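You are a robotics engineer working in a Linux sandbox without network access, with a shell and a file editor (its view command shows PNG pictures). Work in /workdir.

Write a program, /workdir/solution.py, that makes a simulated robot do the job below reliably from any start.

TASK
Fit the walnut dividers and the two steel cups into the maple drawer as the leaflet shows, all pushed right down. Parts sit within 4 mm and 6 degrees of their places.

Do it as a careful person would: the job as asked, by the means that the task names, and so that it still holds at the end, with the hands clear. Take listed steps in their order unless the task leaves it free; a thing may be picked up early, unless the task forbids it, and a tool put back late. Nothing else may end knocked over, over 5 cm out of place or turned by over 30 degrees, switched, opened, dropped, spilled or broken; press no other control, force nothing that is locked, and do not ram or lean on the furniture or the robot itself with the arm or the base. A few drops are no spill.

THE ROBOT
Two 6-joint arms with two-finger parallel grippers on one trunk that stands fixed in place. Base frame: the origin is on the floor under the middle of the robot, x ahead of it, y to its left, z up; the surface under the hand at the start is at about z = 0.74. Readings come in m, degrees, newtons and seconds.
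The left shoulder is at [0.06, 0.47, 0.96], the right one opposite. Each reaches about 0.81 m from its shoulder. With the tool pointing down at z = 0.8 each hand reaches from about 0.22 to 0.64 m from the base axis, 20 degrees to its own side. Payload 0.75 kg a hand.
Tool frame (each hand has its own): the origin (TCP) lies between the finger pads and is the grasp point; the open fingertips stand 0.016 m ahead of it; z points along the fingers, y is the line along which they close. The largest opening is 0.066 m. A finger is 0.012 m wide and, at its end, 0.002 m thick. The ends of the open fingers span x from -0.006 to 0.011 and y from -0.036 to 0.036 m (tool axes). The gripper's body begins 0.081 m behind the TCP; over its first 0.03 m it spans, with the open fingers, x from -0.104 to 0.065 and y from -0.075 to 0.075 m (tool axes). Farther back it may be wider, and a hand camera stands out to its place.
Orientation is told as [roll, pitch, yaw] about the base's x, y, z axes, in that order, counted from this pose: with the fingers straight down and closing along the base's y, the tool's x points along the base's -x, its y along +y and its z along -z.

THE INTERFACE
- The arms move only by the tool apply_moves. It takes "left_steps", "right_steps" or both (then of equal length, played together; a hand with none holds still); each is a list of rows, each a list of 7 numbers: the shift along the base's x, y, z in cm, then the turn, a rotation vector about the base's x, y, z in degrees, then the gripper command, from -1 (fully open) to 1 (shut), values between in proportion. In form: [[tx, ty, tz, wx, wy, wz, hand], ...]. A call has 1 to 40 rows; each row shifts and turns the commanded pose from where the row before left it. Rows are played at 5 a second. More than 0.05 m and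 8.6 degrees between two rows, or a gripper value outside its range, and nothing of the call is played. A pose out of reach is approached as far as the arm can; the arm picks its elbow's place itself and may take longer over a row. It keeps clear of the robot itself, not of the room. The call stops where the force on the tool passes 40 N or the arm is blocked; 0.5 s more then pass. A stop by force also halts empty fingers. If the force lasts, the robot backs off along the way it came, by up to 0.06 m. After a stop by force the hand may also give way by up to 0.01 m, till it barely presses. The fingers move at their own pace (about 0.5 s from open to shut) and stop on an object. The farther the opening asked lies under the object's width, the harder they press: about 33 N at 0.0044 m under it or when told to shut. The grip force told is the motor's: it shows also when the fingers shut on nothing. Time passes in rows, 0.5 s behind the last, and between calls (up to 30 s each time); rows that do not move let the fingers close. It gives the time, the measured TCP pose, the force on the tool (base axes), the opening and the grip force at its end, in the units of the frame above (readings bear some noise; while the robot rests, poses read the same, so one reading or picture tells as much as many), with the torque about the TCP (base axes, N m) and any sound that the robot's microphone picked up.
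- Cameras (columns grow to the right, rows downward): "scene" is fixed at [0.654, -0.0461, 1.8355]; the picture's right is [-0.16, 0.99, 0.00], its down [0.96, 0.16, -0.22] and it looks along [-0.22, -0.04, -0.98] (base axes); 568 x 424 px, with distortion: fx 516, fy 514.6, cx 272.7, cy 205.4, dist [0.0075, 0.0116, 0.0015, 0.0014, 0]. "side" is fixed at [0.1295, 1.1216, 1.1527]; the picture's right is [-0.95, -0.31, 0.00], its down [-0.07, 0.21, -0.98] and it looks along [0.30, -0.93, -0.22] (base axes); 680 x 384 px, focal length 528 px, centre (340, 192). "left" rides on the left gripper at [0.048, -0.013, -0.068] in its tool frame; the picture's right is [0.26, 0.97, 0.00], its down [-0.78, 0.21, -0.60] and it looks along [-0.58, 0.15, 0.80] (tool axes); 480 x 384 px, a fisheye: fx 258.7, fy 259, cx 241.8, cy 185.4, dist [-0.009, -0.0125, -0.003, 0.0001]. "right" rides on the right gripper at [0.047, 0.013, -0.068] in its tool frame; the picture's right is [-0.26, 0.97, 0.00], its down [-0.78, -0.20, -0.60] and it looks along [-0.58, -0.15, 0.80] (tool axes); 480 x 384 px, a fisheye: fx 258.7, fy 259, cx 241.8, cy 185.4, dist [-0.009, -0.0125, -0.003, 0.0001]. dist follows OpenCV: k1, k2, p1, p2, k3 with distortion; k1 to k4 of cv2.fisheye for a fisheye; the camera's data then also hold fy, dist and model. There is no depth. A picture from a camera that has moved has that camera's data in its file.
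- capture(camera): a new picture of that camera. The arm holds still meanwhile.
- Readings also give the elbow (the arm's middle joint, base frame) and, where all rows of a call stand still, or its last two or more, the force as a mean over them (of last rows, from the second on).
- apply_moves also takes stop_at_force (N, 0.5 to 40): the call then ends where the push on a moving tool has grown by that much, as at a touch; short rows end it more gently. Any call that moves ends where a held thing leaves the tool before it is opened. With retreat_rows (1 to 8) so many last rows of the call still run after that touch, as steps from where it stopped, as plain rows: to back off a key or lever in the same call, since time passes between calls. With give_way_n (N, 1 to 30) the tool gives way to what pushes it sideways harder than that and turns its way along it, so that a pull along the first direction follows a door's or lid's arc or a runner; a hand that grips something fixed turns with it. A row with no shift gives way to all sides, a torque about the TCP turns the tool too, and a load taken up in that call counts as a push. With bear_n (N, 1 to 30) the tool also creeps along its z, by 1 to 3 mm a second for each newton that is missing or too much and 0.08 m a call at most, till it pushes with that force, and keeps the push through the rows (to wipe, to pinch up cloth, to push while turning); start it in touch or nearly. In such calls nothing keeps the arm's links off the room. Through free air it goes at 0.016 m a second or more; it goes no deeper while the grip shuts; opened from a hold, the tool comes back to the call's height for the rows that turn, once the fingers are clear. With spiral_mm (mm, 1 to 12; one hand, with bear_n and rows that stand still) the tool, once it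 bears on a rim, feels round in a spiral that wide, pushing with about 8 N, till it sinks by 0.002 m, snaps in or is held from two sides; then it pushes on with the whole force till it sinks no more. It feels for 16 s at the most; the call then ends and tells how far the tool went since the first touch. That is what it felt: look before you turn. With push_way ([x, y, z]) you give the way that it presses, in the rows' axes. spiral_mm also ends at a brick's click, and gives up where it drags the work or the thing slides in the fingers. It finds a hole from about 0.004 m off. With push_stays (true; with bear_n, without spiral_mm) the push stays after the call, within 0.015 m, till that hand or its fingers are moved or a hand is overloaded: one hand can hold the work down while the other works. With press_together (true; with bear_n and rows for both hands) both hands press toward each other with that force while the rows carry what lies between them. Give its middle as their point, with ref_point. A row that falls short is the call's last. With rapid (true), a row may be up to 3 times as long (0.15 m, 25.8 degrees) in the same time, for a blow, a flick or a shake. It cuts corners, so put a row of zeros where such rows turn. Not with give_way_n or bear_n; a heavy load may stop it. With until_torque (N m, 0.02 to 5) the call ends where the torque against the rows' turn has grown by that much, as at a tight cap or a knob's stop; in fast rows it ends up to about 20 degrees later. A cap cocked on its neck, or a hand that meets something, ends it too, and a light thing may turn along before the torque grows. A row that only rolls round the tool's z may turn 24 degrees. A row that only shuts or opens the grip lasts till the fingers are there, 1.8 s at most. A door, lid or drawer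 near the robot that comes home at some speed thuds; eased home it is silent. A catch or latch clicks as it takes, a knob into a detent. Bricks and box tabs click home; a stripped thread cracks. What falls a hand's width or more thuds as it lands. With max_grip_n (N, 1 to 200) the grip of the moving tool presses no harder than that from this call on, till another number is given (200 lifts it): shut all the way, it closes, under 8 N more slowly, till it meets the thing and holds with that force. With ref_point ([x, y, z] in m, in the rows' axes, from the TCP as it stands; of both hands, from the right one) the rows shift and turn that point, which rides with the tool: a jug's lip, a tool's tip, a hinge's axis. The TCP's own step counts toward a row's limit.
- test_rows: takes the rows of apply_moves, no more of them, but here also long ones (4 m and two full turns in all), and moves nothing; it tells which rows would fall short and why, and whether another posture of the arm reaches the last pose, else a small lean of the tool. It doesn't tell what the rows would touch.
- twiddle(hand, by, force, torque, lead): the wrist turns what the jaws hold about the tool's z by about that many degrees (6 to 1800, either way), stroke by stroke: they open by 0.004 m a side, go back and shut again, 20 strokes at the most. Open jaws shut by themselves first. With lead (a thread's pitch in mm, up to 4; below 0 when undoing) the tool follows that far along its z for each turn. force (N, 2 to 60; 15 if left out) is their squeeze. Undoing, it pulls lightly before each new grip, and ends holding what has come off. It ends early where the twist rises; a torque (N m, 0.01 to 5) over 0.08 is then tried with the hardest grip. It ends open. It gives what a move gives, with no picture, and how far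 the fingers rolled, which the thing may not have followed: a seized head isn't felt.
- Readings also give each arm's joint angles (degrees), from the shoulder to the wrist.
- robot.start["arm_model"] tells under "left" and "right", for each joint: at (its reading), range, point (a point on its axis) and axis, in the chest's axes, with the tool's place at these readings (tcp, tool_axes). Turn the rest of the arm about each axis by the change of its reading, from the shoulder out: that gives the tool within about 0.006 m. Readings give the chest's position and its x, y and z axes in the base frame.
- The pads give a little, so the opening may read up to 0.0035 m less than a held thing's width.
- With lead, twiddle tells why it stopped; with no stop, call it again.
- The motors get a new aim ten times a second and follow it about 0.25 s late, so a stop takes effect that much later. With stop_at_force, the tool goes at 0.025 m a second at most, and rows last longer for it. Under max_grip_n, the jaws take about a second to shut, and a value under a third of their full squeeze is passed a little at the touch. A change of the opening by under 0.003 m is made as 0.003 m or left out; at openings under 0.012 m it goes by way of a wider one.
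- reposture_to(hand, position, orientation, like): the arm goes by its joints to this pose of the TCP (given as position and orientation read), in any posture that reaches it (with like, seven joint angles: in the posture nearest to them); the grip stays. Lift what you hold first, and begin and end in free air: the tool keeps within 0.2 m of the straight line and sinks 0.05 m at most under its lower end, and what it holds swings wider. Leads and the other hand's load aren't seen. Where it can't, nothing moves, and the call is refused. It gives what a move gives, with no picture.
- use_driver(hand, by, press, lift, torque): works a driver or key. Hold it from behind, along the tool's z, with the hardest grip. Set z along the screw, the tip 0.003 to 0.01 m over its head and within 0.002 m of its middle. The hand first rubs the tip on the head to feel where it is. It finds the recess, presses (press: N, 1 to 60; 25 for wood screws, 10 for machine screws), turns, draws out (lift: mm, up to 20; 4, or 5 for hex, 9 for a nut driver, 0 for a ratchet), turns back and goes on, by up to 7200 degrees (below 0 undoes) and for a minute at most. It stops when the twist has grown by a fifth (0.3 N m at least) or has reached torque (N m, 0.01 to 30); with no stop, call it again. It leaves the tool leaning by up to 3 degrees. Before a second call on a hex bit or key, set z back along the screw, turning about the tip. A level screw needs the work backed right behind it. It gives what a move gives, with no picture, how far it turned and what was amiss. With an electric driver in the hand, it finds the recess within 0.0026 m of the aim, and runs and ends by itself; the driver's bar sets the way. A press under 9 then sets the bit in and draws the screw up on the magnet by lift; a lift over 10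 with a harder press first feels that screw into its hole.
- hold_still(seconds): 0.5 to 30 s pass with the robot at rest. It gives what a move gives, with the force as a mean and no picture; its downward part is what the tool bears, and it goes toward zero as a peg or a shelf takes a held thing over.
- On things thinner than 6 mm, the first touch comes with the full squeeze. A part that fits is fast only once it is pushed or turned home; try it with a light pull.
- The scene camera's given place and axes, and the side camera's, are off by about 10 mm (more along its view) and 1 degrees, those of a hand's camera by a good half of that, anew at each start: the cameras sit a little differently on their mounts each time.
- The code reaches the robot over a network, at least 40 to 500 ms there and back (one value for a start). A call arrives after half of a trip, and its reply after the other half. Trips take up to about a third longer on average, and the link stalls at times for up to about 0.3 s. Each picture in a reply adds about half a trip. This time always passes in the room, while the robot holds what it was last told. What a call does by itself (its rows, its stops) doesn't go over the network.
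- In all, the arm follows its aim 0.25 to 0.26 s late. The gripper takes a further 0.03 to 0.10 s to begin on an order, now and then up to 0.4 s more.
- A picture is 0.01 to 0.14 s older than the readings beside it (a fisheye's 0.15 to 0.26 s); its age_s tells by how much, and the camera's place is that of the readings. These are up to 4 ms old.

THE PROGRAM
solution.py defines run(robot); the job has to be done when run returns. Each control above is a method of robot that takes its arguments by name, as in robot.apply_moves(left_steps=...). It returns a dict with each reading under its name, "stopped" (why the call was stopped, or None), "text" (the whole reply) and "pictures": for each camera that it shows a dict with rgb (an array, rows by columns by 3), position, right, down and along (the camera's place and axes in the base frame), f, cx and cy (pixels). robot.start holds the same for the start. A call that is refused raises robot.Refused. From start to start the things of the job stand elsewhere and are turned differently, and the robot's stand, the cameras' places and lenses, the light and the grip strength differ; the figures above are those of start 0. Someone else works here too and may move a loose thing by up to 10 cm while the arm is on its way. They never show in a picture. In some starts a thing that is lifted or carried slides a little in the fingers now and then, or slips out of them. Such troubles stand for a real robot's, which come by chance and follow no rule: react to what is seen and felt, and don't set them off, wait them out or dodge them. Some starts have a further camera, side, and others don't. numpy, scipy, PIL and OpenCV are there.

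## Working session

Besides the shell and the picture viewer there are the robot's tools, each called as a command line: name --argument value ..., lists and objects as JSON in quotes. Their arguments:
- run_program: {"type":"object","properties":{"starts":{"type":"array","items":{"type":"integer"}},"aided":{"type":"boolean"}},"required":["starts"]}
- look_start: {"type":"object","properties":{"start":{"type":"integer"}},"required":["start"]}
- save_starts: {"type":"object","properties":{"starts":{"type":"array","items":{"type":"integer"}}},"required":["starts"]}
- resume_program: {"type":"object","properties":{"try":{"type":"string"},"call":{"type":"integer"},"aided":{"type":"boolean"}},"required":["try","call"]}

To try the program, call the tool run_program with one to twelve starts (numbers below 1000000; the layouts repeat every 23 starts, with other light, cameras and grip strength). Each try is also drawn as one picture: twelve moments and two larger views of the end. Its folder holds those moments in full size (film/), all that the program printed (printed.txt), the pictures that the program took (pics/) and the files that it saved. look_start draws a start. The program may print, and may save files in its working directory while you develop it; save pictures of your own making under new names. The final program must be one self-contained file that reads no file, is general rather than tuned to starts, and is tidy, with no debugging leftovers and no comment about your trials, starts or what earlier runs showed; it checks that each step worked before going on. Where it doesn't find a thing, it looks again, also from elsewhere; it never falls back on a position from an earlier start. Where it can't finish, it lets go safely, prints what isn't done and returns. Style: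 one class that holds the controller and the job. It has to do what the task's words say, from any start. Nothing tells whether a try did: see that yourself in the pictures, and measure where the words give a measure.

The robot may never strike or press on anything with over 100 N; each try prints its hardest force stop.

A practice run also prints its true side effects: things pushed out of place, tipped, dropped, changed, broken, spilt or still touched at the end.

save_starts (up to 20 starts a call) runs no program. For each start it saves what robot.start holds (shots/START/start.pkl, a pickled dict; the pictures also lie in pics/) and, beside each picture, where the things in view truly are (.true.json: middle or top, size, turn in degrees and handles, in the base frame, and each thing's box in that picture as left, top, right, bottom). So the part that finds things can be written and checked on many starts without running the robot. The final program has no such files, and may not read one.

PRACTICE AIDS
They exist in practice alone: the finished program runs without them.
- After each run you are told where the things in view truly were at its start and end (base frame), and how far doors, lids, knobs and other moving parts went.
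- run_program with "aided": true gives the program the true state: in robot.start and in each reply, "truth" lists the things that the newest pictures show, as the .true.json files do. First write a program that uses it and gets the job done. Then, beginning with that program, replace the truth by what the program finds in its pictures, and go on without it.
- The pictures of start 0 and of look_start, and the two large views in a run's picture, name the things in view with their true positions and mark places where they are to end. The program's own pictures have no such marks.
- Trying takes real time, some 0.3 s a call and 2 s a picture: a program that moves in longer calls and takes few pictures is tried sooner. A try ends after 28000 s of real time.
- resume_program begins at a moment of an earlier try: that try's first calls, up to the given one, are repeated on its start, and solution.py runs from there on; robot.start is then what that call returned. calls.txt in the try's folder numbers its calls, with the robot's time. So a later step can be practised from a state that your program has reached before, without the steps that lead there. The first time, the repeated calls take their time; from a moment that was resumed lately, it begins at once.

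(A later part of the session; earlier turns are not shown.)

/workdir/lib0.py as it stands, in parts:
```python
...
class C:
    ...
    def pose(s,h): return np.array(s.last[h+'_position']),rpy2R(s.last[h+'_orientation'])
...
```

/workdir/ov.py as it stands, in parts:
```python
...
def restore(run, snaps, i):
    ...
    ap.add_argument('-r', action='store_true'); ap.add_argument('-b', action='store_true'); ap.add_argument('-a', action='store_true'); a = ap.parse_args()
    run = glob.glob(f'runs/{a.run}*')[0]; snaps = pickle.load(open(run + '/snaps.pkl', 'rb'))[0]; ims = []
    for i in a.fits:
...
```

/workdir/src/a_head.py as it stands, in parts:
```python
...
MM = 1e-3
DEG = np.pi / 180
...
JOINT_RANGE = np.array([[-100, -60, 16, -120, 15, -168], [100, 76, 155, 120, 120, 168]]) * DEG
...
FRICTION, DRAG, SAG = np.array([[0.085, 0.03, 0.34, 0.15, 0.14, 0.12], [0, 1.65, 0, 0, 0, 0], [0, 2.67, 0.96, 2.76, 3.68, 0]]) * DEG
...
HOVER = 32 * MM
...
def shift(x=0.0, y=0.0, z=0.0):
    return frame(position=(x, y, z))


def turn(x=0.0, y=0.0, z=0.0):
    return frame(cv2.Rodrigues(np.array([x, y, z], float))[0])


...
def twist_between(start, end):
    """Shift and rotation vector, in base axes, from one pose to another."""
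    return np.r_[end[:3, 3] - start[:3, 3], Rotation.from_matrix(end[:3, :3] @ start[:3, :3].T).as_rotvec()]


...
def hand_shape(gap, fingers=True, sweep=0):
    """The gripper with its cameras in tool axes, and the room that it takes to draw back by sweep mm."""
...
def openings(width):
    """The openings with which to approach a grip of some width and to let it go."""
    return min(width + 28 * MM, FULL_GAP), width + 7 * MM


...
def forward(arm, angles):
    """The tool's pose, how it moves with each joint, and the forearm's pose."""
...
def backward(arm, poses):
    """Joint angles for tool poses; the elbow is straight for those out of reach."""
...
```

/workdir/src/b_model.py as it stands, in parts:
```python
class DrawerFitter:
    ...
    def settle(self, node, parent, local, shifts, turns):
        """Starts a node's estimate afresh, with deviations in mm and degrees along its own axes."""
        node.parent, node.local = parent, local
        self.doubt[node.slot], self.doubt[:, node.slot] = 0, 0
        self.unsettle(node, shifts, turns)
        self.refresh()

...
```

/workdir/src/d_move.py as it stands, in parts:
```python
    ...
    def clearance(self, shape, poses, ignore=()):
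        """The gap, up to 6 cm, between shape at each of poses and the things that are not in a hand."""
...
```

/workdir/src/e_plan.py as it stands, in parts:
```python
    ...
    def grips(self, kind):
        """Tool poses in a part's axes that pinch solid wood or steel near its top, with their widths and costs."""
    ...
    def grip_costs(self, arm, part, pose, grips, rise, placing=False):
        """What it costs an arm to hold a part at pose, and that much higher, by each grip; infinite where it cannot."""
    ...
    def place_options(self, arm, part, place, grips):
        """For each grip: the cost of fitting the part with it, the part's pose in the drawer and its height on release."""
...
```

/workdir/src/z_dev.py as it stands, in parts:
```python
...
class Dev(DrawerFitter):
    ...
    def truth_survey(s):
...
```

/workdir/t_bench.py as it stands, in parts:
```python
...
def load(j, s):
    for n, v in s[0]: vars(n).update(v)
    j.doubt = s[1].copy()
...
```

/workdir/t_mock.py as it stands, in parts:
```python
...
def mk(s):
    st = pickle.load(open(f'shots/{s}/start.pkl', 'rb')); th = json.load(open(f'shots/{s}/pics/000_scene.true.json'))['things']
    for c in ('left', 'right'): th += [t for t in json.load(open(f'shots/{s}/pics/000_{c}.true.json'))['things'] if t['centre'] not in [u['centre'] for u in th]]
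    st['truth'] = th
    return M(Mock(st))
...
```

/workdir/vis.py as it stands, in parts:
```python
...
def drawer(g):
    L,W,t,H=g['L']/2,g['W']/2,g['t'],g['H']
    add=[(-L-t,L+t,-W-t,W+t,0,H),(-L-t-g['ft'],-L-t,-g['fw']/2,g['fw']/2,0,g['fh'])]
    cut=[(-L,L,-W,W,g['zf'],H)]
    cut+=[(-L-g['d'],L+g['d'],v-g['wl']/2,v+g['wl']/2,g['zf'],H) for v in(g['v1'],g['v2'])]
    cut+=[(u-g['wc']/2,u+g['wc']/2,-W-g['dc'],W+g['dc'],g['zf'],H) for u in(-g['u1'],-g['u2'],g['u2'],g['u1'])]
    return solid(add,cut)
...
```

```bash
cd /workdir; export OMP_NUM_THREADS=1 OPENBLAS_NUM_THREADS=1; python - <<'E'
import json
for s in range(23):
    th=json.load(open(f'shots/{s}/pics/000_scene.true.json'))['things']
    print(s, [(t['centre'][:2], t['yaw']) for t in th if t['name']=='maple drawer'], [(t['centre'][:2]) for t in th if t['name']=='drawer leaflet'], [(t['centre'][:2]) for t in th if 'cup' in t['name']])
E
cat > t_why.py <<'E'
from t_mock import *
import io, contextlib
solution.FRICTION[:] = 1e-6; solution.SAG[:] = 0; solution.DRAG[:] = 0
s, idx = int(sys.argv[1]), int(sys.argv[2])
j = mk(s); j.log = []
with contextlib.redirect_stdout(io.StringIO()): j.truth_survey()
free = list(j.parts)
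for pl in j.places:
    if pl.kind == j.places[idx].kind: break
    p = next(p for p in free if p.kind == pl.kind); free.remove(p); j.settle(p, j.drawer, pl.local, 0, 0)
pl = j.places[idx]; part = next(p for p in free if p.kind == pl.kind); grips = j.grips(pl.kind)
print((j.drawer.pose @ pl.local)[:3, 3] / MM)
for arm in j.arms:
    c, ch = j.place_options(arm, part, pl, grips)
    print(arm.name, 'feasible', np.isfinite(c).sum(), 'of', len(c), np.sort(c)[:5])
    for yaw in (0, 180):
        tools = j.drawer.pose @ pl.local @ turn(z=yaw * DEG) @ grips.pose
        a = np.stack([backward(arm, tools), backward(arm, shift(z=pl.mouth + HOVER) @ tools)]); sp = np.minimum(a - JOINT_RANGE[0], JOINT_RANGE[1] - a).min(0) / DEG
        room = j.clearance(hand_shape(openings(grips.width[0])[1]), tools, [part]) / MM
        for k in np.argsort(-sp.min(1))[:60:15]:
            g = grips.pose[k]; print('  ', yaw, g[:3, 3] / MM, 'lean %.0f' % np.degrees(np.arcsin(g[0, 2])), 'room %.1f' % room[k], a[0, k] / DEG, a[1, k] / DEG)
        ok = np.flatnonzero(room > 2)
        for k in ok[np.argsort(-sp.min(1)[ok])[:2]]:
            g = grips.pose[k]; print(' ok', yaw, g[:3, 3] / MM, 'lean %.0f' % np.degrees(np.arcsin(g[0, 2])), 'room %.1f' % room[k], a[0, k] / DEG, a[1, k] / DEG)
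E
python t_why.py 10 5; python t_why.py 10 4; python t_why.py 22 2;  python t_why.py 22 3; python -c "
import pickle; st=pickle.load(open('shots/0/start.pkl','rb')); print(st['arm_model']['right']['range'], st['arm_model']['right']['axis'], st['arm_model']['right']['at'])"
```

```text
0 [([0.466, -0.067], -89.0)] [] [[0.615, 0.2], [0.643, 0.295]]
1 [([0.437, 0.091], -88.0)] [[0.751, 0.036]] [[0.596, 0.337], [0.678, 0.469]]
2 [([0.486, -0.037], -87.0)] [] [[0.729, 0.168], [0.675, 0.262]]
3 [([0.501, 0.003], -91.0)] [] [[0.624, 0.241], [0.632, 0.339]]
4 [([0.473, 0.059], -90.0)] [[0.759, -0.104]] [[0.592, 0.303], [0.683, 0.288]]
5 [([0.389, 0.06], -92.0)] [] [[0.569, 0.305], [0.559, 0.398]]
6 [([0.423, 0.043], 93.0)] [[0.706, 0.083]] [[0.562, 0.292], [0.622, 0.379]]
7 [([0.417, 0.009], -92.0)] [[0.676, -0.029]] [[0.595, 0.265], [0.477, 0.39]]
8 [([0.459, 0.001], -88.0)] [[0.714, -0.02]] [[0.563, 0.313], [0.474, 0.381]]
9 [([0.445, -0.007], -84.0)] [[0.741, -0.005]] [[0.676, 0.287], [0.506, 0.363]]
10 [([0.443, -0.062], -96.0)] [] [[0.616, 0.192], [0.678, 0.301]]
11 [([0.469, 0.048], 98.0)] [[0.746, 0.008]] [[0.647, 0.3], [0.609, 0.421]]
12 [([0.485, 0.102], -82.0)] [] [[0.605, 0.428], [0.738, 0.39]]
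13 [([0.537, 0.034], -86.0)] [] [[0.651, 0.297], [0.663, 0.396]]
14 [([0.422, 0.0], -86.0)] [[0.707, -0.036]] [[0.657, 0.244], [0.646, 0.358]]
15 [([0.476, 0.033], -93.0)] [] [[0.605, 0.279], [0.637, 0.393]]
16 [([0.444, 0.035], -88.0)] [] [[0.625, 0.308], [0.711, 0.351]]
17 [([0.442, -0.094], -86.0)] [[0.713, -0.103]] [[0.565, 0.172], [0.648, 0.19]]
18 [([0.387, -0.042], -92.0)] [[0.718, -0.088]] [[0.591, 0.264], [0.474, 0.319]]
19 [([0.448, -0.059], -85.0)] [] [[0.74, 0.214], [0.629, 0.22]]
20 [([0.413, 0.0], -87.0)] [[0.706, -0.013]] [[0.563, 0.283], [0.472, 0.366]]
21 [([0.413, -0.061], 86.0)] [[0.716, -0.076]] [[0.618, 0.19], [0.604, 0.281]]
22 [([0.517, -0.044], 1.0)] [] [[0.731, 0.278], [0.644, 0.337]]
[512.5 -57.2 774. ]
left feasible 28 of 1178 [4.1 4.1 4.1 4.1 4.2]
   0 [-35.   0.  21.] lean 52 room -34.7 [-62.8  75.2  38.8  60.2  49.9  88.7] [-62.8  65.6  38.2  53.8  55.4  99.3]
   0 [-30.   0.  21.] lean 45 room -7.1 [-61.   76.6  31.7  46.8  52.6 -78.2] [-61.   68.6  28.7  41.7  60.5 -68.9]
   0 [-35.   0.  21.] lean 67 room -29.7 [-65.1  77.6  43.3  83.9  52.9  67.4] [-65.1  65.9  46.8  77.9  54.2  77.5]
   0 [-25.   0.  15.] lean 45 room -17.7 [-60.6  78.3  29.5  46.4  52.7 102.6] [-60.6  70.   27.   41.5  60.5 111.6]
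 ok 0 [-5.  0. 21.] lean 45 room 2.6 [-59.   82.8  19.1  43.1  55.8 -70.9] [-59.   76.2  13.7  38.6  64.9 -61.9]
 ok 0 [ 0.  0. 21.] lean 45 room 3.8 [-58.7  84.7  15.3  42.1  57.  -69. ] [-58.7  79.3   7.5  37.6  67.1 -59.5]
   180 [35. -0. 21.] lean -53 room -11.0 [-62.8  75.2  38.8  60.2  49.9 -91.3] [-62.8  65.6  38.2  53.8  55.4 -80.7]
   180 [30. -0. 21.] lean -45 room -7.1 [-61.   76.6  31.7  46.8  52.6 -78.2] [-61.   68.6  28.7  41.7  60.5 -68.9]
   180 [35. -0. 21.] lean -68 room -16.4 [ -65.1   77.6   43.3   83.9   52.9 -112.6] [ -65.1   65.9   46.8   77.9   54.2 -102.5]
   180 [25.  0. 15.] lean -45 room -17.7 [-60.6  78.3  29.5  46.4  52.7 102.6] [-60.6  70.   27.   41.5  60.5 111.6]
 ok 180 [ 5. -0. 21.] lean -45 room 2.6 [-59.   82.8  19.1  43.1  55.8 -70.9] [-59.   76.2  13.7  38.6  64.9 -61.9]
 ok 180 [ 0.  0. 21.] lean -45 room 3.8 [-58.7  84.7  15.3  42.1  57.  -69. ] [-58.7  79.3   7.5  37.6  67.1 -59.5]
right feasible 594 of 1178 [0.2 0.2 0.2 0.2 0.2]
   0 [-35.   0.  21.] lean 38 room -6.8 [ 55.3  60.5  61.  -45.6  48.4 -90.4] [  55.3   51.4   58.1  -39.4   57.4 -100.7]
   0 [-30.   0.  21.] lean 30 room -4.2 [  52.8   61.5   55.9  -33.3   51.1 -102.5] [  52.8   53.3   51.6  -29.    61.8 -110.2]
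   0 [-35.   0.  21.] lean 52 room -34.7 [ 59.   62.1  66.4 -69.5  50.1 -67.7] [ 59.   51.2  66.  -61.7  54.8 -80.5]
   0 [-30.   0.  21.] lean 52 room -30.3 [ 58.5  62.4  65.6 -69.4  49.9 -68.3] [ 58.5  51.6  65.3 -61.5  54.5 -81.2]
 ok 0 [-15.   0.  21.] lean 38 room 3.4 [ 53.4  62.4  57.2 -44.3  48.6  86.2] [ 53.4  53.5  54.1 -38.4  57.6  76.3]
 ok 0 [-20.   0.  21.] lean 30 room 3.1 [ 51.9  62.6  53.7 -32.7  51.6  75.9] [ 51.9  54.6  49.3 -28.6  62.3  68.3]
   180 [35.  0. 21.] lean -38 room -6.8 [ 55.3  60.5  61.  -45.6  48.4 -90.4] [  55.3   51.4   58.1  -39.4   57.4 -100.7]
   180 [30.  0. 21.] lean -30 room -4.2 [  52.8   61.5   55.9  -33.3   51.1 -102.5] [  52.8   53.3   51.6  -29.    61.8 -110.2]
   180 [35.  0. 21.] lean -52 room -34.7 [ 59.   62.1  66.4 -69.5  50.1 -67.7] [ 59.   51.2  66.  -61.7  54.8 -80.5]
   180 [30.  0. 21.] lean -52 room -30.3 [ 58.5  62.4  65.6 -69.4  49.9 -68.3] [ 58.5  51.6  65.3 -61.5  54.5 -81.2]
 ok 180 [15. -0. 21.] lean -38 room 3.4 [ 53.4  62.4  57.2 -44.3  48.6  86.2] [ 53.4  53.5  54.1 -38.4  57.6  76.3]
 ok 180 [20. -0. 21.] lean -30 room 3.1 [ 51.9  62.6  53.7 -32.7  51.6  75.9] [ 51.9  54.6  49.3 -28.6  62.3  68.3]
[ 506.2 -116.9  774. ]
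left feasible 0 of 1178 [inf inf inf inf inf]
   0 [-10.   0.  21.] lean -45 room -7.4 [-46.2  91.6   0.  -32.3 121.3 131. ] [-46.2  84.9   0.  -34.8 126.9 126.5]
   0 [25. -0. 21.] lean 15 room 5.4 [-54.3  87.8   0.   11.2  82.3 131.2] [-54.3  80.1   0.   11.1  89.8 132.7]
   0 [-20.   0.  21.] lean -0 room 7.8 [-53.9  87.2   0.   -0.   92.8 132.1] [-53.9  79.6   0.   -0.  100.4 132.1]
   0 [-30.   0.  21.] lean 22 room -1.8 [-59.4  88.3   0.   18.3  78.4 125. ] [-59.4  80.1   0.   17.9  86.2 127.6]
 ok 0 [-10.   0.  21.] lean -7 room 19.3 [-51.8  87.5   0.   -5.4  97.7 -46.3] [-51.8  80.1   0.   -5.6 105.1 -47.1]
 ok 0 [ 0.  0. 21.] lean -15 room 11.4 [-50.   87.9   0.  -10.6 102.8 -45.3] [-50.   80.8   0.  -11.  109.8 -46.7]
   180 [35. -0. 21.] lean -15 room -4.5 [-58.1  87.6   0.   11.9  83.1 -52.5] [-58.1  79.6   0.   11.8  91.1 -50.9]
   180 [-30.   0.  21.] lean -23 room 1.6 [-55.5  88.4   0.   17.4  77.1 -51.2] [-55.5  80.6   0.   17.   84.6 -48.9]
   180 [20. -0. 21.] lean -15 room 8.0 [-57.1  87.7   0.   11.7  82.9 -51.6] [-57.1  79.7   0.   11.6  90.7 -50. ]
   180 [-35.   0.  21.] lean -0 room -8.1 [-50.8  87.4   0.    0.   92.6 -44.8] [-50.8  80.1   0.    0.   99.9 -44.8]
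 ok 180 [-15.   0.  21.] lean -22 room 14.4 [-56.4  88.4   0.   17.6  77.4 127.9] [-56.4  80.5   0.   17.2  85.  130.3]
 ok 180 [-15.   0.  21.] lean -30 room 13.0 [-57.9  89.3   0.   24.4  72.7 124.4] [-57.9  81.2   0.   23.6  80.1 127.8]
right feasible 768 of 1178 [0. 0. 0. 0. 0.]
   0 [-35.   0.  21.] lean 38 room -6.2 [ 51.8  52.1  78.2 -52.5  40.5  96.4] [ 51.8  41.7  75.6 -42.8  49.3  82.7]
   0 [-25.   0.  21.] lean 38 room -1.5 [ 50.8  52.9  76.6 -51.9  40.4  94.6] [ 50.8  42.6  73.9 -42.2  49.3  81.1]
   0 [-30.   0.  21.] lean 23 room -1.0 [ 46.9  53.6  69.1 -25.1  46.1  68.7] [ 46.9  44.9  64.6 -21.   58.3  62.1]
   0 [-20.   0.  21.] lean 45 room -10.6 [ 52.3  54.   78.8 -66.1  41.2 -71.7] [ 52.3  42.9  77.2 -54.7  47.5 -87.4]
 ok 0 [-20.   0.  21.] lean 30 room 3.1 [ 48.2  53.6  71.8 -37.1  42.3  79.4] [ 48.2  44.2  68.1 -30.4  53.2  69.6]
 ok 0 [-15.   0.  21.] lean 38 room 3.4 [ 49.8  53.8  74.9 -51.1  40.3  92.8] [ 49.8  43.6  72.2 -41.7  49.2  79.6]
   180 [35. -0. 21.] lean -38 room -6.2 [ 51.8  52.1  78.2 -52.5  40.5  96.4] [ 51.8  41.7  75.6 -42.8  49.3  82.7]
   180 [25.  0. 21.] lean -38 room -3.5 [ 50.8  52.9  76.6 -51.9  40.4 -85.4] [ 50.8  42.6  73.9 -42.2  49.3 -98.9]
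   180 [30. -0. 21.] lean -23 room -1.0 [ 46.9  53.6  69.1 -25.1  46.1  68.7] [ 46.9  44.9  64.6 -21.   58.3  62.1]
   180 [20. -0. 21.] lean -45 room -3.8 [ 52.3  54.   78.8 -66.1  41.2 108.3] [ 52.3  42.9  77.2 -54.7  47.5  92.6]
 ok 180 [20. -0. 21.] lean -30 room 3.1 [ 48.2  53.6  71.8 -37.1  42.3  79.4] [ 48.2  44.2  68.1 -30.4  53.2  69.6]
 ok 180 [15. -0. 21.] lean -38 room 3.4 [ 49.8  53.8  74.9 -51.1  40.3  92.8] [ 49.8  43.6  72.2 -41.7  49.2  79.6]
[626.6 -42.1 774. ]
left feasible 0 of 1112 [inf inf inf inf inf]
   0 [40.  0. 21.] lean 23 room -1.0 [ -44.    88.6    0.    16.4  107.1 -132.4] [ -44.    81.6    0.    17.2  113.8 -130.2]
   0 [50.  0. 21.] lean 23 room 6.1 [ -43.5   88.6    0.    16.6  106.9 -131.8] [ -43.5   81.5    0.    17.3  113.7 -129.6]
   0 [20.  0. 21.] lean 30 room -10.8 [ -46.2   89.4    0.    21.5  112.  -132.8] [ -46.2   82.7    0.    22.7  118.3 -130. ]
   0 [70.  0. 21.] lean 15 room 20.6 [ -41.1   87.9    0.    11.3  102.1 -130.7] [ -41.1   80.5    0.    11.7  109.3 -129.2]
 ok 0 [-10.   0.  21.] lean -15 room 5.0 [ -39.7   87.8    0.   -11.4   82.4 -130.2] [ -39.7   80.3    0.   -11.3   89.8 -131.7]
 ok 0 [-20.   0.  21.] lean -22 room 8.8 [ -38.9   88.5    0.   -17.5   77.3 -128.1] [ -38.9   80.8    0.   -17.2   84.5 -130.4]
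   180 [-90.   0.  21.] lean -0 room 1.5 [ -36.8   87.2    0.     0.    92.8 -127.8] [ -36.8   79.4    0.     0.   100.6 -127.8]
   180 [-100.    0.   21.] lean -0 room -4.5 [ -36.1   87.1    0.     0.    92.9 -127.1] [ -36.1   79.3    0.     0.   100.7 -127.1]
   180 [80. -0. 21.] lean -23 room -0.2 [ -49.6   88.7    0.    14.8  108.4 -138. ] [ -49.6   82.4    0.    15.5  114.5 -136.2]
   180 [-30.   0.  21.] lean 38 room -10.5 [-32.6  90.6   0.  -32.7  69.9  62.5] [-32.6  82.3   0.  -31.4  76.9  57.9]
 ok 180 [-50.   0.  15.] lean 30 room 2.3 [-32.7  89.8   0.  -25.6  74.   59.9] [-32.7  81.6   0.  -24.9  81.5  56.3]
 ok 180 [20.  0. 15.] lean 30 room 5.0 [-37.4  89.8   0.  -24.3  72.1  55.5] [-37.4  82.    0.  -23.5  79.2  52.2]
right feasible 0 of 1112 [inf inf inf inf inf]
   0 [-100.    0.   21.] lean 52 room -13.9 [16.5 84.6 19.3 54.8 69.4 88. ] [16.5 75.8 18.3 52.2 75.2 96.3]
   0 [-90.   0.  21.] lean 60 room -13.0 [ 16.1  87.1  18.4  63.3  69.4 -96.5] [ 16.1  76.3  21.3  60.9  73.1 -89.2]
   0 [-80.   0.  15.] lean 52 room -13.7 [18.4 89.6 10.3 53.6 70.2 92.6] [ 18.4  80.2  10.5  51.3  75.8 100.2]
   0 [20.  0. 21.] lean 0 room -10.0 [ 38.3  87.2   0.    0.   92.8 -52.7] [ 38.3  79.6   0.    0.  100.4 -52.7]
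 ok 0 [-10.   0.  15.] lean 30 room 5.0 [ 29.2  89.8   0.   26.9  76.5 -65. ] [ 29.2  81.3   0.   26.3  84.1 -61.1]
 ok 0 [60.  0. 15.] lean 30 room 5.0 [ 34.4  89.8   0.   25.7  74.2 -60.2] [ 34.4  81.8   0.   25.   81.5 -56.7]
   180 [100.   0.  21.] lean -52 room -13.9 [16.5 84.6 19.3 54.8 69.4 88. ] [16.5 75.8 18.3 52.2 75.2 96.3]
   180 [90. -0. 21.] lean -60 room -13.0 [ 16.1  87.1  18.4  63.3  69.4 -96.5] [ 16.1  76.3  21.3  60.9  73.1 -89.2]
   180 [80.  0. 15.] lean -52 room -13.7 [18.4 89.6 10.3 53.6 70.2 92.6] [ 18.4  80.2  10.5  51.3  75.8 100.2]
   180 [20. -0. 21.] lean 38 room -6.9 [ 43.2  90.5   0.  -29.5 113.7 -54.1] [ 43.2  83.3   0.  -31.4 119.9 -58.1]
 ok 180 [-50.   0.  15.] lean 30 room 2.3 [ 45.7  89.9   0.  -22.3 110.7 130.5] [ 45.7  83.    0.  -23.5 117.1 127.6]
 ok 180 [20.  0. 15.] lean 30 room 5.0 [ 41.9  89.9   0.  -23.6 109.3 126.8] [ 41.9  82.5   0.  -24.8 115.9 123.6]
[443.4 -45.3 774. ]
left feasible 215 of 1112 [0.  0.  0.  0.1 0.1]
   0 [100.   0.  21.] lean -38 room -12.8 [-37.7  53.6  75.2 -51.4  37.4 -90.5] [ -37.7   43.4   72.5  -41.    46.4 -104.4]
   0 [90. -0. 21.] lean -45 room -11.7 [-36.8  54.9  76.9 -66.8  37.4 104. ] [-36.8  43.9  75.3 -54.   43.6  87.3]
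   0 [90.  0. 15.] lean -30 room -10.8 [ -40.6   55.8   68.6  -35.4   40.2 -107.2] [ -40.6   46.5   65.3  -28.8   51.  -116.6]
   0 [70. -0. 21.] lean -38 room -5.1 [-40.4  56.6  69.  -48.1  37.9  83.3] [-40.4  46.9  66.2 -38.6  47.   70.6]
 ok 0 [60.  0. 21.] lean -30 room 7.9 [ -43.    58.7   61.4  -32.    42.6 -113.4] [ -43.    50.1   57.4  -26.5   53.7 -121.7]
 ok 0 [60. -0. 21.] lean -30 room 3.9 [-43.   58.7  61.4 -32.   42.6  66.6] [-43.   50.1  57.4 -26.5  53.7  58.3]
   180 [-100.    0.   21.] lean 38 room -12.8 [-37.7  53.6  75.2 -51.4  37.4 -90.5] [ -37.7   43.4   72.5  -41.    46.4 -104.4]
   180 [-90.   0.  21.] lean 45 room -13.9 [-36.8  54.9  76.9 -66.8  37.4 -76. ] [-36.8  43.9  75.3 -54.   43.6 -92.7]
   180 [-90.   0.  15.] lean 30 room -9.7 [-40.6  55.8  68.6 -35.4  40.2  72.8] [-40.6  46.5  65.3 -28.8  51.   63.4]
   180 [-70.   0.  21.] lean 38 room -3.9 [-40.4  56.6  69.  -48.1  37.9 -96.7] [ -40.4   46.9   66.2  -38.6   47.  -109.4]
 ok 180 [-60.   0.  21.] lean 30 room 3.9 [-43.   58.7  61.4 -32.   42.6  66.6] [-43.   50.1  57.4 -26.5  53.7  58.3]
 ok 180 [-60.   0.  21.] lean 30 room 7.9 [ -43.    58.7   61.4  -32.    42.6 -113.4] [ -43.    50.1   57.4  -26.5   53.7 -121.7]
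right feasible 411 of 1112 [0. 0. 0. 0. 0.]
   0 [-90.   0.  21.] lean 23 room -4.6 [ 33.8  48.2  79.7  28.1  43.  -76.5] [ 33.8  38.6  75.4  23.   55.6 -68.6]
   0 [-100.    0.   15.] lean 15 room -11.6 [ 35.3  49.2  77.2  17.2  46.3 113.1] [ 35.3  39.8  72.8  14.4  59.6 117.8]
   0 [-100.    0.   21.] lean 38 room -12.8 [  27.7   47.6   87.6   56.1   40.9 -106. ] [ 27.7  36.3  85.   45.4  49.8 -90.9]
   0 [-100.    0.   21.] lean 30 room -11.5 [30.2 47.1 84.8 42.1 40.6 88.3] [ 30.2  36.6  81.3  33.8  51.7 100.2]
 ok 0 [-70.   0.  21.] lean 23 room 3.9 [ 35.8  49.9  76.4  27.   43.7 -73.3] [ 35.8  40.6  72.   22.2  56.2 -65.9]
 ok 0 [-80.   0.  21.] lean 15 room 3.8 [ 37.2  50.3  73.6  16.2  48.3 -63.8] [ 37.2  41.5  68.6  13.7  61.5 -59.5]
   180 [90. -0. 21.] lean -23 room -4.6 [ 33.8  48.2  79.7  28.1  43.  -76.5] [ 33.8  38.6  75.4  23.   55.6 -68.6]
   180 [100.   0.  15.] lean -15 room -11.6 [ 35.3  49.2  77.2  17.2  46.3 113.1] [ 35.3  39.8  72.8  14.4  59.6 117.8]
   180 [100.  -0.  21.] lean -38 room -12.8 [  27.7   47.6   87.6   56.1   40.9 -106. ] [ 27.7  36.3  85.   45.4  49.8 -90.9]
   180 [100.   0.  21.] lean -30 room -11.5 [30.2 47.1 84.8 42.1 40.6 88.3] [ 30.2  36.6  81.3  33.8  51.7 100.2]
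 ok 180 [70. -0. 21.] lean -23 room 3.9 [ 35.8  49.9  76.4  27.   43.7 -73.3] [ 35.8  40.6  72.   22.2  56.2 -65.9]
 ok 180 [80. -0. 21.] lean -15 room 3.8 [ 37.2  50.3  73.6  16.2  48.3 -63.8] [ 37.2  41.5  68.6  13.7  61.5 -59.5]
[[-175.0, 175.0], [-104.0, 70.0], [0.0, 0.0], [2.0, 178.0], [-175.0, 175.0], [-105.0, 126.0], [-175.0, 175.0]] [[0.0, 0.0, 1.0], [-0.7682, 0.6402, 0.0], [0.0, 0.0, 0.0], [-0.7682, 0.6402, 0.0], [0.6395, 0.7675, 0.0443], [-0.7683, 0.6401, 0.0006], [-0.01, -0.011, -0.9999]] [50.2, 6.34, 0.0, 81.13, 0.04, 93.39, 49.94]
```

```bash
cd /workdir; export OMP_NUM_THREADS=1 OPENBLAS_NUM_THREADS=1; cat > t_why2.py <<'E'
from t_mock import *
import io, contextlib
solution.FRICTION[:] = 1e-6; solution.SAG[:] = 0; solution.DRAG[:] = 0
for s in range(23):
  j = mk(s); j.log = []
  with contextlib.redirect_stdout(io.StringIO()): j.truth_survey()
  out = []
  for part in j.parts:
    grips = j.grips(part.kind)
    c = [grips.cost + j.grip_costs(arm, part, part.pose, grips, 60 * MM) for arm in j.arms]
    out.append('%s %.1f' % (part.kind[:2], np.min(c)))
    if s == 10 and part.kind == 'medium':
        print(part.pose[:3, 3], np.degrees(np.arctan2(part.pose[1, 0], part.pose[0, 0])), [np.isfinite(x).sum() for x in c])
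        for k in np.argsort(c[0])[:3]: print(grips.pose[k][:3, 3] / MM, np.degrees(np.arcsin(grips.pose[k][0, 2])), c[0][k], backward(j.arms[0], part.pose @ grips.pose[k]) / DEG)
  print(s, *out)
E
python t_why2.py
```

```text
0 lo 0.1 lo 0.1 cr 0.0 cr 0.0 me 0.0 me 0.0 sh 0.0 sh 0.0 cu 0.4 cu 0.5
1 lo 0.1 lo 0.1 cr 0.0 cr 0.0 me 0.0 me 0.0 sh 0.0 sh 0.0 cu 0.0 cu 0.5
2 lo 0.1 lo 0.1 cr 0.0 cr 0.0 me 0.0 me 0.0 sh 0.0 sh 0.0 cu 3.9 cu 0.9
3 lo 0.1 lo 0.1 cr 0.0 cr 0.0 me 0.0 me 0.0 sh 0.0 sh 0.0 cu 0.3 cu 0.3
4 lo 0.1 lo 0.1 cr 0.0 cr 0.0 me 0.0 me 0.0 sh 0.0 sh 0.0 cu 0.0 cu 1.0
5 lo 0.1 lo 0.1 cr 0.0 cr 0.0 me 0.0 me 0.0 sh 0.0 sh 0.0 cu 0.0 cu 0.0
6 lo 0.1 lo 0.1 cr 0.0 cr 0.0 me 0.0 me 0.0 sh 0.0 sh 0.0 cu 0.0 cu 0.1
7 lo 0.1 lo 0.1 cr 0.0 cr 0.0 me 0.0 me 0.0 sh 0.0 sh 0.0 cu 0.1 cu 0.0
8 lo 0.1 lo 0.1 cr 0.0 cr 0.0 me 0.0 me 0.0 sh 0.0 sh 0.0 cu 0.0 cu 0.0
9 lo 0.1 lo 0.1 cr 0.0 cr 0.0 me 0.1 me 0.0 sh 0.0 sh 0.0 cu 1.2 cu 0.0
[0.5 0.2 0.8] 0.0 [np.int64(475), np.int64(0)]
[-5.  0. 15.] -7.016709298534876e-15 0.004521768045765468 [-32.5  58.3  58.5  -0.   63.2 147.5]
[-5.  0. 15.] 7.016709298534876e-15 0.004521768045765468 [-32.5  58.3  58.5   0.   63.2 -32.5]
[ 0.  0. 15.] 7.016709298534876e-15 0.007620007603014284 [-32.2  59.1  56.8   0.   64.1 -32.2]
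[0.5 0.1 0.8] 0.0 [np.int64(0), np.int64(0)]
[-35.   0.  15.] 75.0 inf [ -56.8   61.7   91.4  113.7   61.9 -154.5]
[-30.   0.  15.] 75.0 inf [ -56.2   61.9   90.7  114.1   61.5 -154.2]
[-25.   0.  15.] 75.0 inf [ -55.6   62.2   89.9  114.4   61.  -153.8]
10 lo 0.1 lo 0.1 cr 0.0 cr 0.0 me 0.0 me inf sh 0.0 sh inf cu 0.5 cu 0.8
11 lo 0.1 lo 0.1 cr 0.0 cr 0.0 me 0.0 me 0.2 sh 0.0 sh 0.0 cu 0.4 cu 0.0
12 lo 0.1 lo 0.1 cr 0.0 cr 0.0 me 0.0 me 0.0 sh 0.0 sh 0.0 cu 0.0 cu 1.7
13 lo 0.2 lo 0.1 cr 0.0 cr 0.0 me 0.0 me 0.0 sh 0.0 sh 0.0 cu 0.4 cu 0.3
14 lo 0.1 lo 0.1 cr 0.0 cr 0.0 me 0.0 me 0.0 sh 0.0 sh 0.0 cu 0.8 cu 0.4
15 lo 0.1 lo 0.1 cr 0.0 cr 0.0 me 0.0 me 0.0 sh 0.0 sh 0.0 cu 0.1 cu 0.2
16 lo 0.1 lo 0.1 cr 0.0 cr 0.0 me 0.0 me 0.0 sh 0.0 sh 0.0 cu 0.2 cu 2.2
17 lo 0.1 lo 0.1 cr 0.0 cr 0.0 me 0.0 me 0.0 sh 0.0 sh 0.0 cu 0.2 cu 1.2
18 lo 0.1 lo 0.1 cr 0.0 cr 0.0 me 0.0 me 0.0 sh 0.0 sh 0.2 cu 0.1 cu 0.0
19 lo 0.1 lo 0.1 cr 0.0 cr 0.0 me 0.0 me 0.0 sh 0.0 sh 0.0 cu 4.8 cu 0.5
20 lo 0.1 lo 0.1 cr 0.0 cr 0.0 me 0.1 me 0.0 sh 0.0 sh 0.0 cu 0.0 cu 0.0
21 lo 0.1 lo 0.1 cr 0.0 cr 0.0 me 0.0 me 0.1 sh 0.0 sh 1.1 cu 0.6 cu 0.2
22 lo 0.1 lo 0.1 cr 0.0 cr 0.0 me 0.0 me 0.0 sh 0.0 sh 0.0 cu 2.9 cu 0.4
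```

```bash
cd /workdir; export OMP_NUM_THREADS=1 OPENBLAS_NUM_THREADS=1; cat > t_wig.py <<'E'
from ov import *
np.set_printoptions(precision=2, suppress=True, linewidth=200)
run = 'runs/' + sys.argv[1].replace('_', '_start'); lo, hi = int(sys.argv[2]), int(sys.argv[3])
snaps, moves = pickle.load(open(run + '/snaps.pkl', 'rb')); j = restore(run, snaps, len(snaps) - 1)[0]
for m in moves:
    if lo <= m['call'] <= hi:
        arm = [a for a in j.arms if a.name == m['arm']][0]; p = np.vstack([m['start'], m['path']])
        t = twist_between(forward(arm, p[-1])[0], forward(arm, m['end'])[0])
        print(m['call'], m['arm'][0], len(p), 'miss', (m['end'] - p[-1]) / DEG, 'last', (p[-1] - p[-2]) / DEG, 'xyz', (t[:3] / MM).round(1), 'bias', (m['bias'][:3] / MM).round(1))
print(m['end'] / DEG)
E
python t_wig.py 011_25 452 526 | sed 's/  */ /g'
```

```text
454 r 3 miss [-0.05 -0.07 0.02 -0.27 0.33 0.4 ] last [-0.29 1.24 -0.06 0.18 -0.39 -1.56] xyz [-1.2 -0.3 0.5] bias [-0. 0. -2.7]
457 r 3 miss [-0.1 -0.11 0.4 0.38 -0.16 -0.56] last [ 0. 1.03 -0.53 -0.34 0.16 -0.7 ] xyz [-0.5 -0.8 -0.4] bias [ 0.3 0.1 -2.9]
460 r 31 miss [ 0.28 -0.49 -0.52 0.12 0.6 1.08] last [-0.03 -0.01 0.15 0.18 -0.14 -0.12] xyz [0.9 3.5 7. ] bias [ 0.5 0.4 -2.7]
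463 r 31 miss [ 0.3 -0.38 -0.2 0.73 0.39 0.57] last [-0.04 -0.06 0.2 0.23 -0.18 -0.13] xyz [0.5 3.7 5.7] bias [ 0.5 0.4 -2.7]
466 r 31 miss [ 0.09 0. -0.26 0.21 0.25 -0.06] last [-0.05 -0.07 0.26 0.31 -0.21 -0.19] xyz [0.8 1.5 1.9] bias [ 0.5 0.4 -2.7]
469 r 5 miss [ 0.22 -0.51 0.1 0.8 0.29 -0.15] last [-0.3 0.73 0.05 0.36 0.39 -0.98] xyz [0.5 2.6 5.3] bias [ 0.5 0.4 -2.7]
472 r 31 miss [-0.02 -0.6 0.07 0.51 0.6 0.21] last [-0.04 -0.04 0.2 0.24 -0.14 -0.15] xyz [0.7 1.2 6.3] bias [ 0.5 0.4 -2.7]
475 r 31 miss [-0.16 -0.49 0.09 0.39 0.49 -0.33] last [-0.06 -0.06 0.26 0.31 -0.18 -0.18] xyz [1. 0. 5.] bias [ 0.5 0.4 -2.7]
478 r 6 miss [-0.24 0.18 0.01 0.19 0.23 -0.39] last [ 0.93 -1.87 -0.8 -3.38 -1.12 4.54] xyz [ 0.4 -1. -0.7] bias [ 0.5 0.4 -2.7]
481 r 2 miss [-0.05 -0.3 0.52 0.2 -0.15 -0.14] last [ 0.27 1.2 0.16 0.42 -0.47 -1.81] xyz [-1.6 -0.9 0.1] bias [ 0.4 0.7 -2.5]
484 r 31 miss [ 0.3 -0.25 -0.16 0.61 0.23 -0.05] last [-0.03 -0.01 0.14 0.17 -0.15 -0.1 ] xyz [0.1 3.4 3.9] bias [ 0.8 0.9 -2.5]
487 r 3 miss [ 0. -0.3 0.18 1.01 -0.04 -0.09] last [-0.05 0.21 0.06 -0.42 -0.33 0.13] xyz [1.1 1.4 3.2] bias [ 0.8 0.9 -2.5]
490 r 4 miss [ 0.27 -0.36 -0.3 0.46 0.1 0.65] last [ 0.21 0.43 -0.11 -0.65 -0.59 0. ] xyz [1.4 3.3 4.8] bias [ 0.8 0.9 -2.5]
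493 r 31 miss [ 0.13 -0.69 -0.25 0.26 0.36 1.29] last [-0.04 -0.05 0.19 0.22 -0.19 -0.08] xyz [1.4 2.4 7. ] bias [ 0.8 0.9 -2.5]
496 r 31 miss [-0.15 -0.74 -0.04 0.46 0.45 1.52] last [-0.05 -0.07 0.24 0.28 -0.23 -0.11] xyz [1.7 0.8 7. ] bias [ 0.8 0.9 -2.5]
500 l 57 miss [-0.33 -0.06 0.08 0.23 -0.28 -0.25] last [ 2.01 -1.51 1.36 -0.76 0.43 1.87] xyz [ 0.7 -0. -0.2] bias [ 1.1 1.3 -1.9]
502 r 4 miss [ 0.15 0.02 0.34 0.19 -0.31 -0.25] last [ 0. -2.02 -0.6 -1.39 1.04 2.78] xyz [-1.4 0.4 -1.7] bias [ 0.8 0.9 -2.5]
504 r 3 miss [-0.03 -0.02 -0.1 -0.05 -0.04 0.06] last [ 0.6 -0.76 -0.86 -2.82 -0.31 2.67] xyz [ 0.8 -0.1 0.5] bias [ 1.2 0.8 -2. ]
506 l 55 miss [ 0.12 0.11 -0.42 -0.09 -0.73 -0.1 ] last [ 0. 2.4 0. 0. -2.4 0. ] xyz [ 1.1 -3.2 2.5] bias [ 0.8 1.3 -1.9]
509 r 3 miss [-0.19 0.07 -0.27 0.09 0.3 0.08] last [ 0.43 1.09 -0.19 -0.67 -0.59 0.59] xyz [ 1.4 -0.3 1.2] bias [ 1. 0.9 -2.2]
512 r 3 miss [-0.01 0.25 -0.17 -0.07 0.19 0.19] last [ 0.12 0.54 0.3 0.26 -0.57 -0.59] xyz [ 0. 0.1 -1. ] bias [ 0.6 1. -2.5]
515 r 31 miss [ 0.25 -0.38 -0.15 -0.24 -0.12 0.57] last [-0.03 -0.01 0.14 0.15 -0.17 -0.08] xyz [0.3 1.5 2.9] bias [ 0.6 0.9 -2.2]
518 r 5 miss [ 0.29 -0.19 -0.08 0.18 -0.45 0.75] last [-0.24 0.53 0.2 0.58 -0.02 -0.95] xyz [1. 2. 1.5] bias [ 0.6 0.9 -2.2]
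521 r 6 miss [ 0.25 -0.7 0.31 1.01 -0.18 1.1 ] last [-0.12 0.65 0.11 0.52 -0.12 -1.04] xyz [0.3 2.9 5.3] bias [ 0.6 0.9 -2.2]
524 r 4 miss [ 0.27 -0.34 -0.15 0.11 0.05 0.72] last [ 0.19 0.34 -0.21 -0.7 -0.44 0.2 ] xyz [0.3 2.5 3.3] bias [ 0.6 0.9 -2.2]
[-28.97 -19.5 103.22 -1.78 93.39 -24.28]
```

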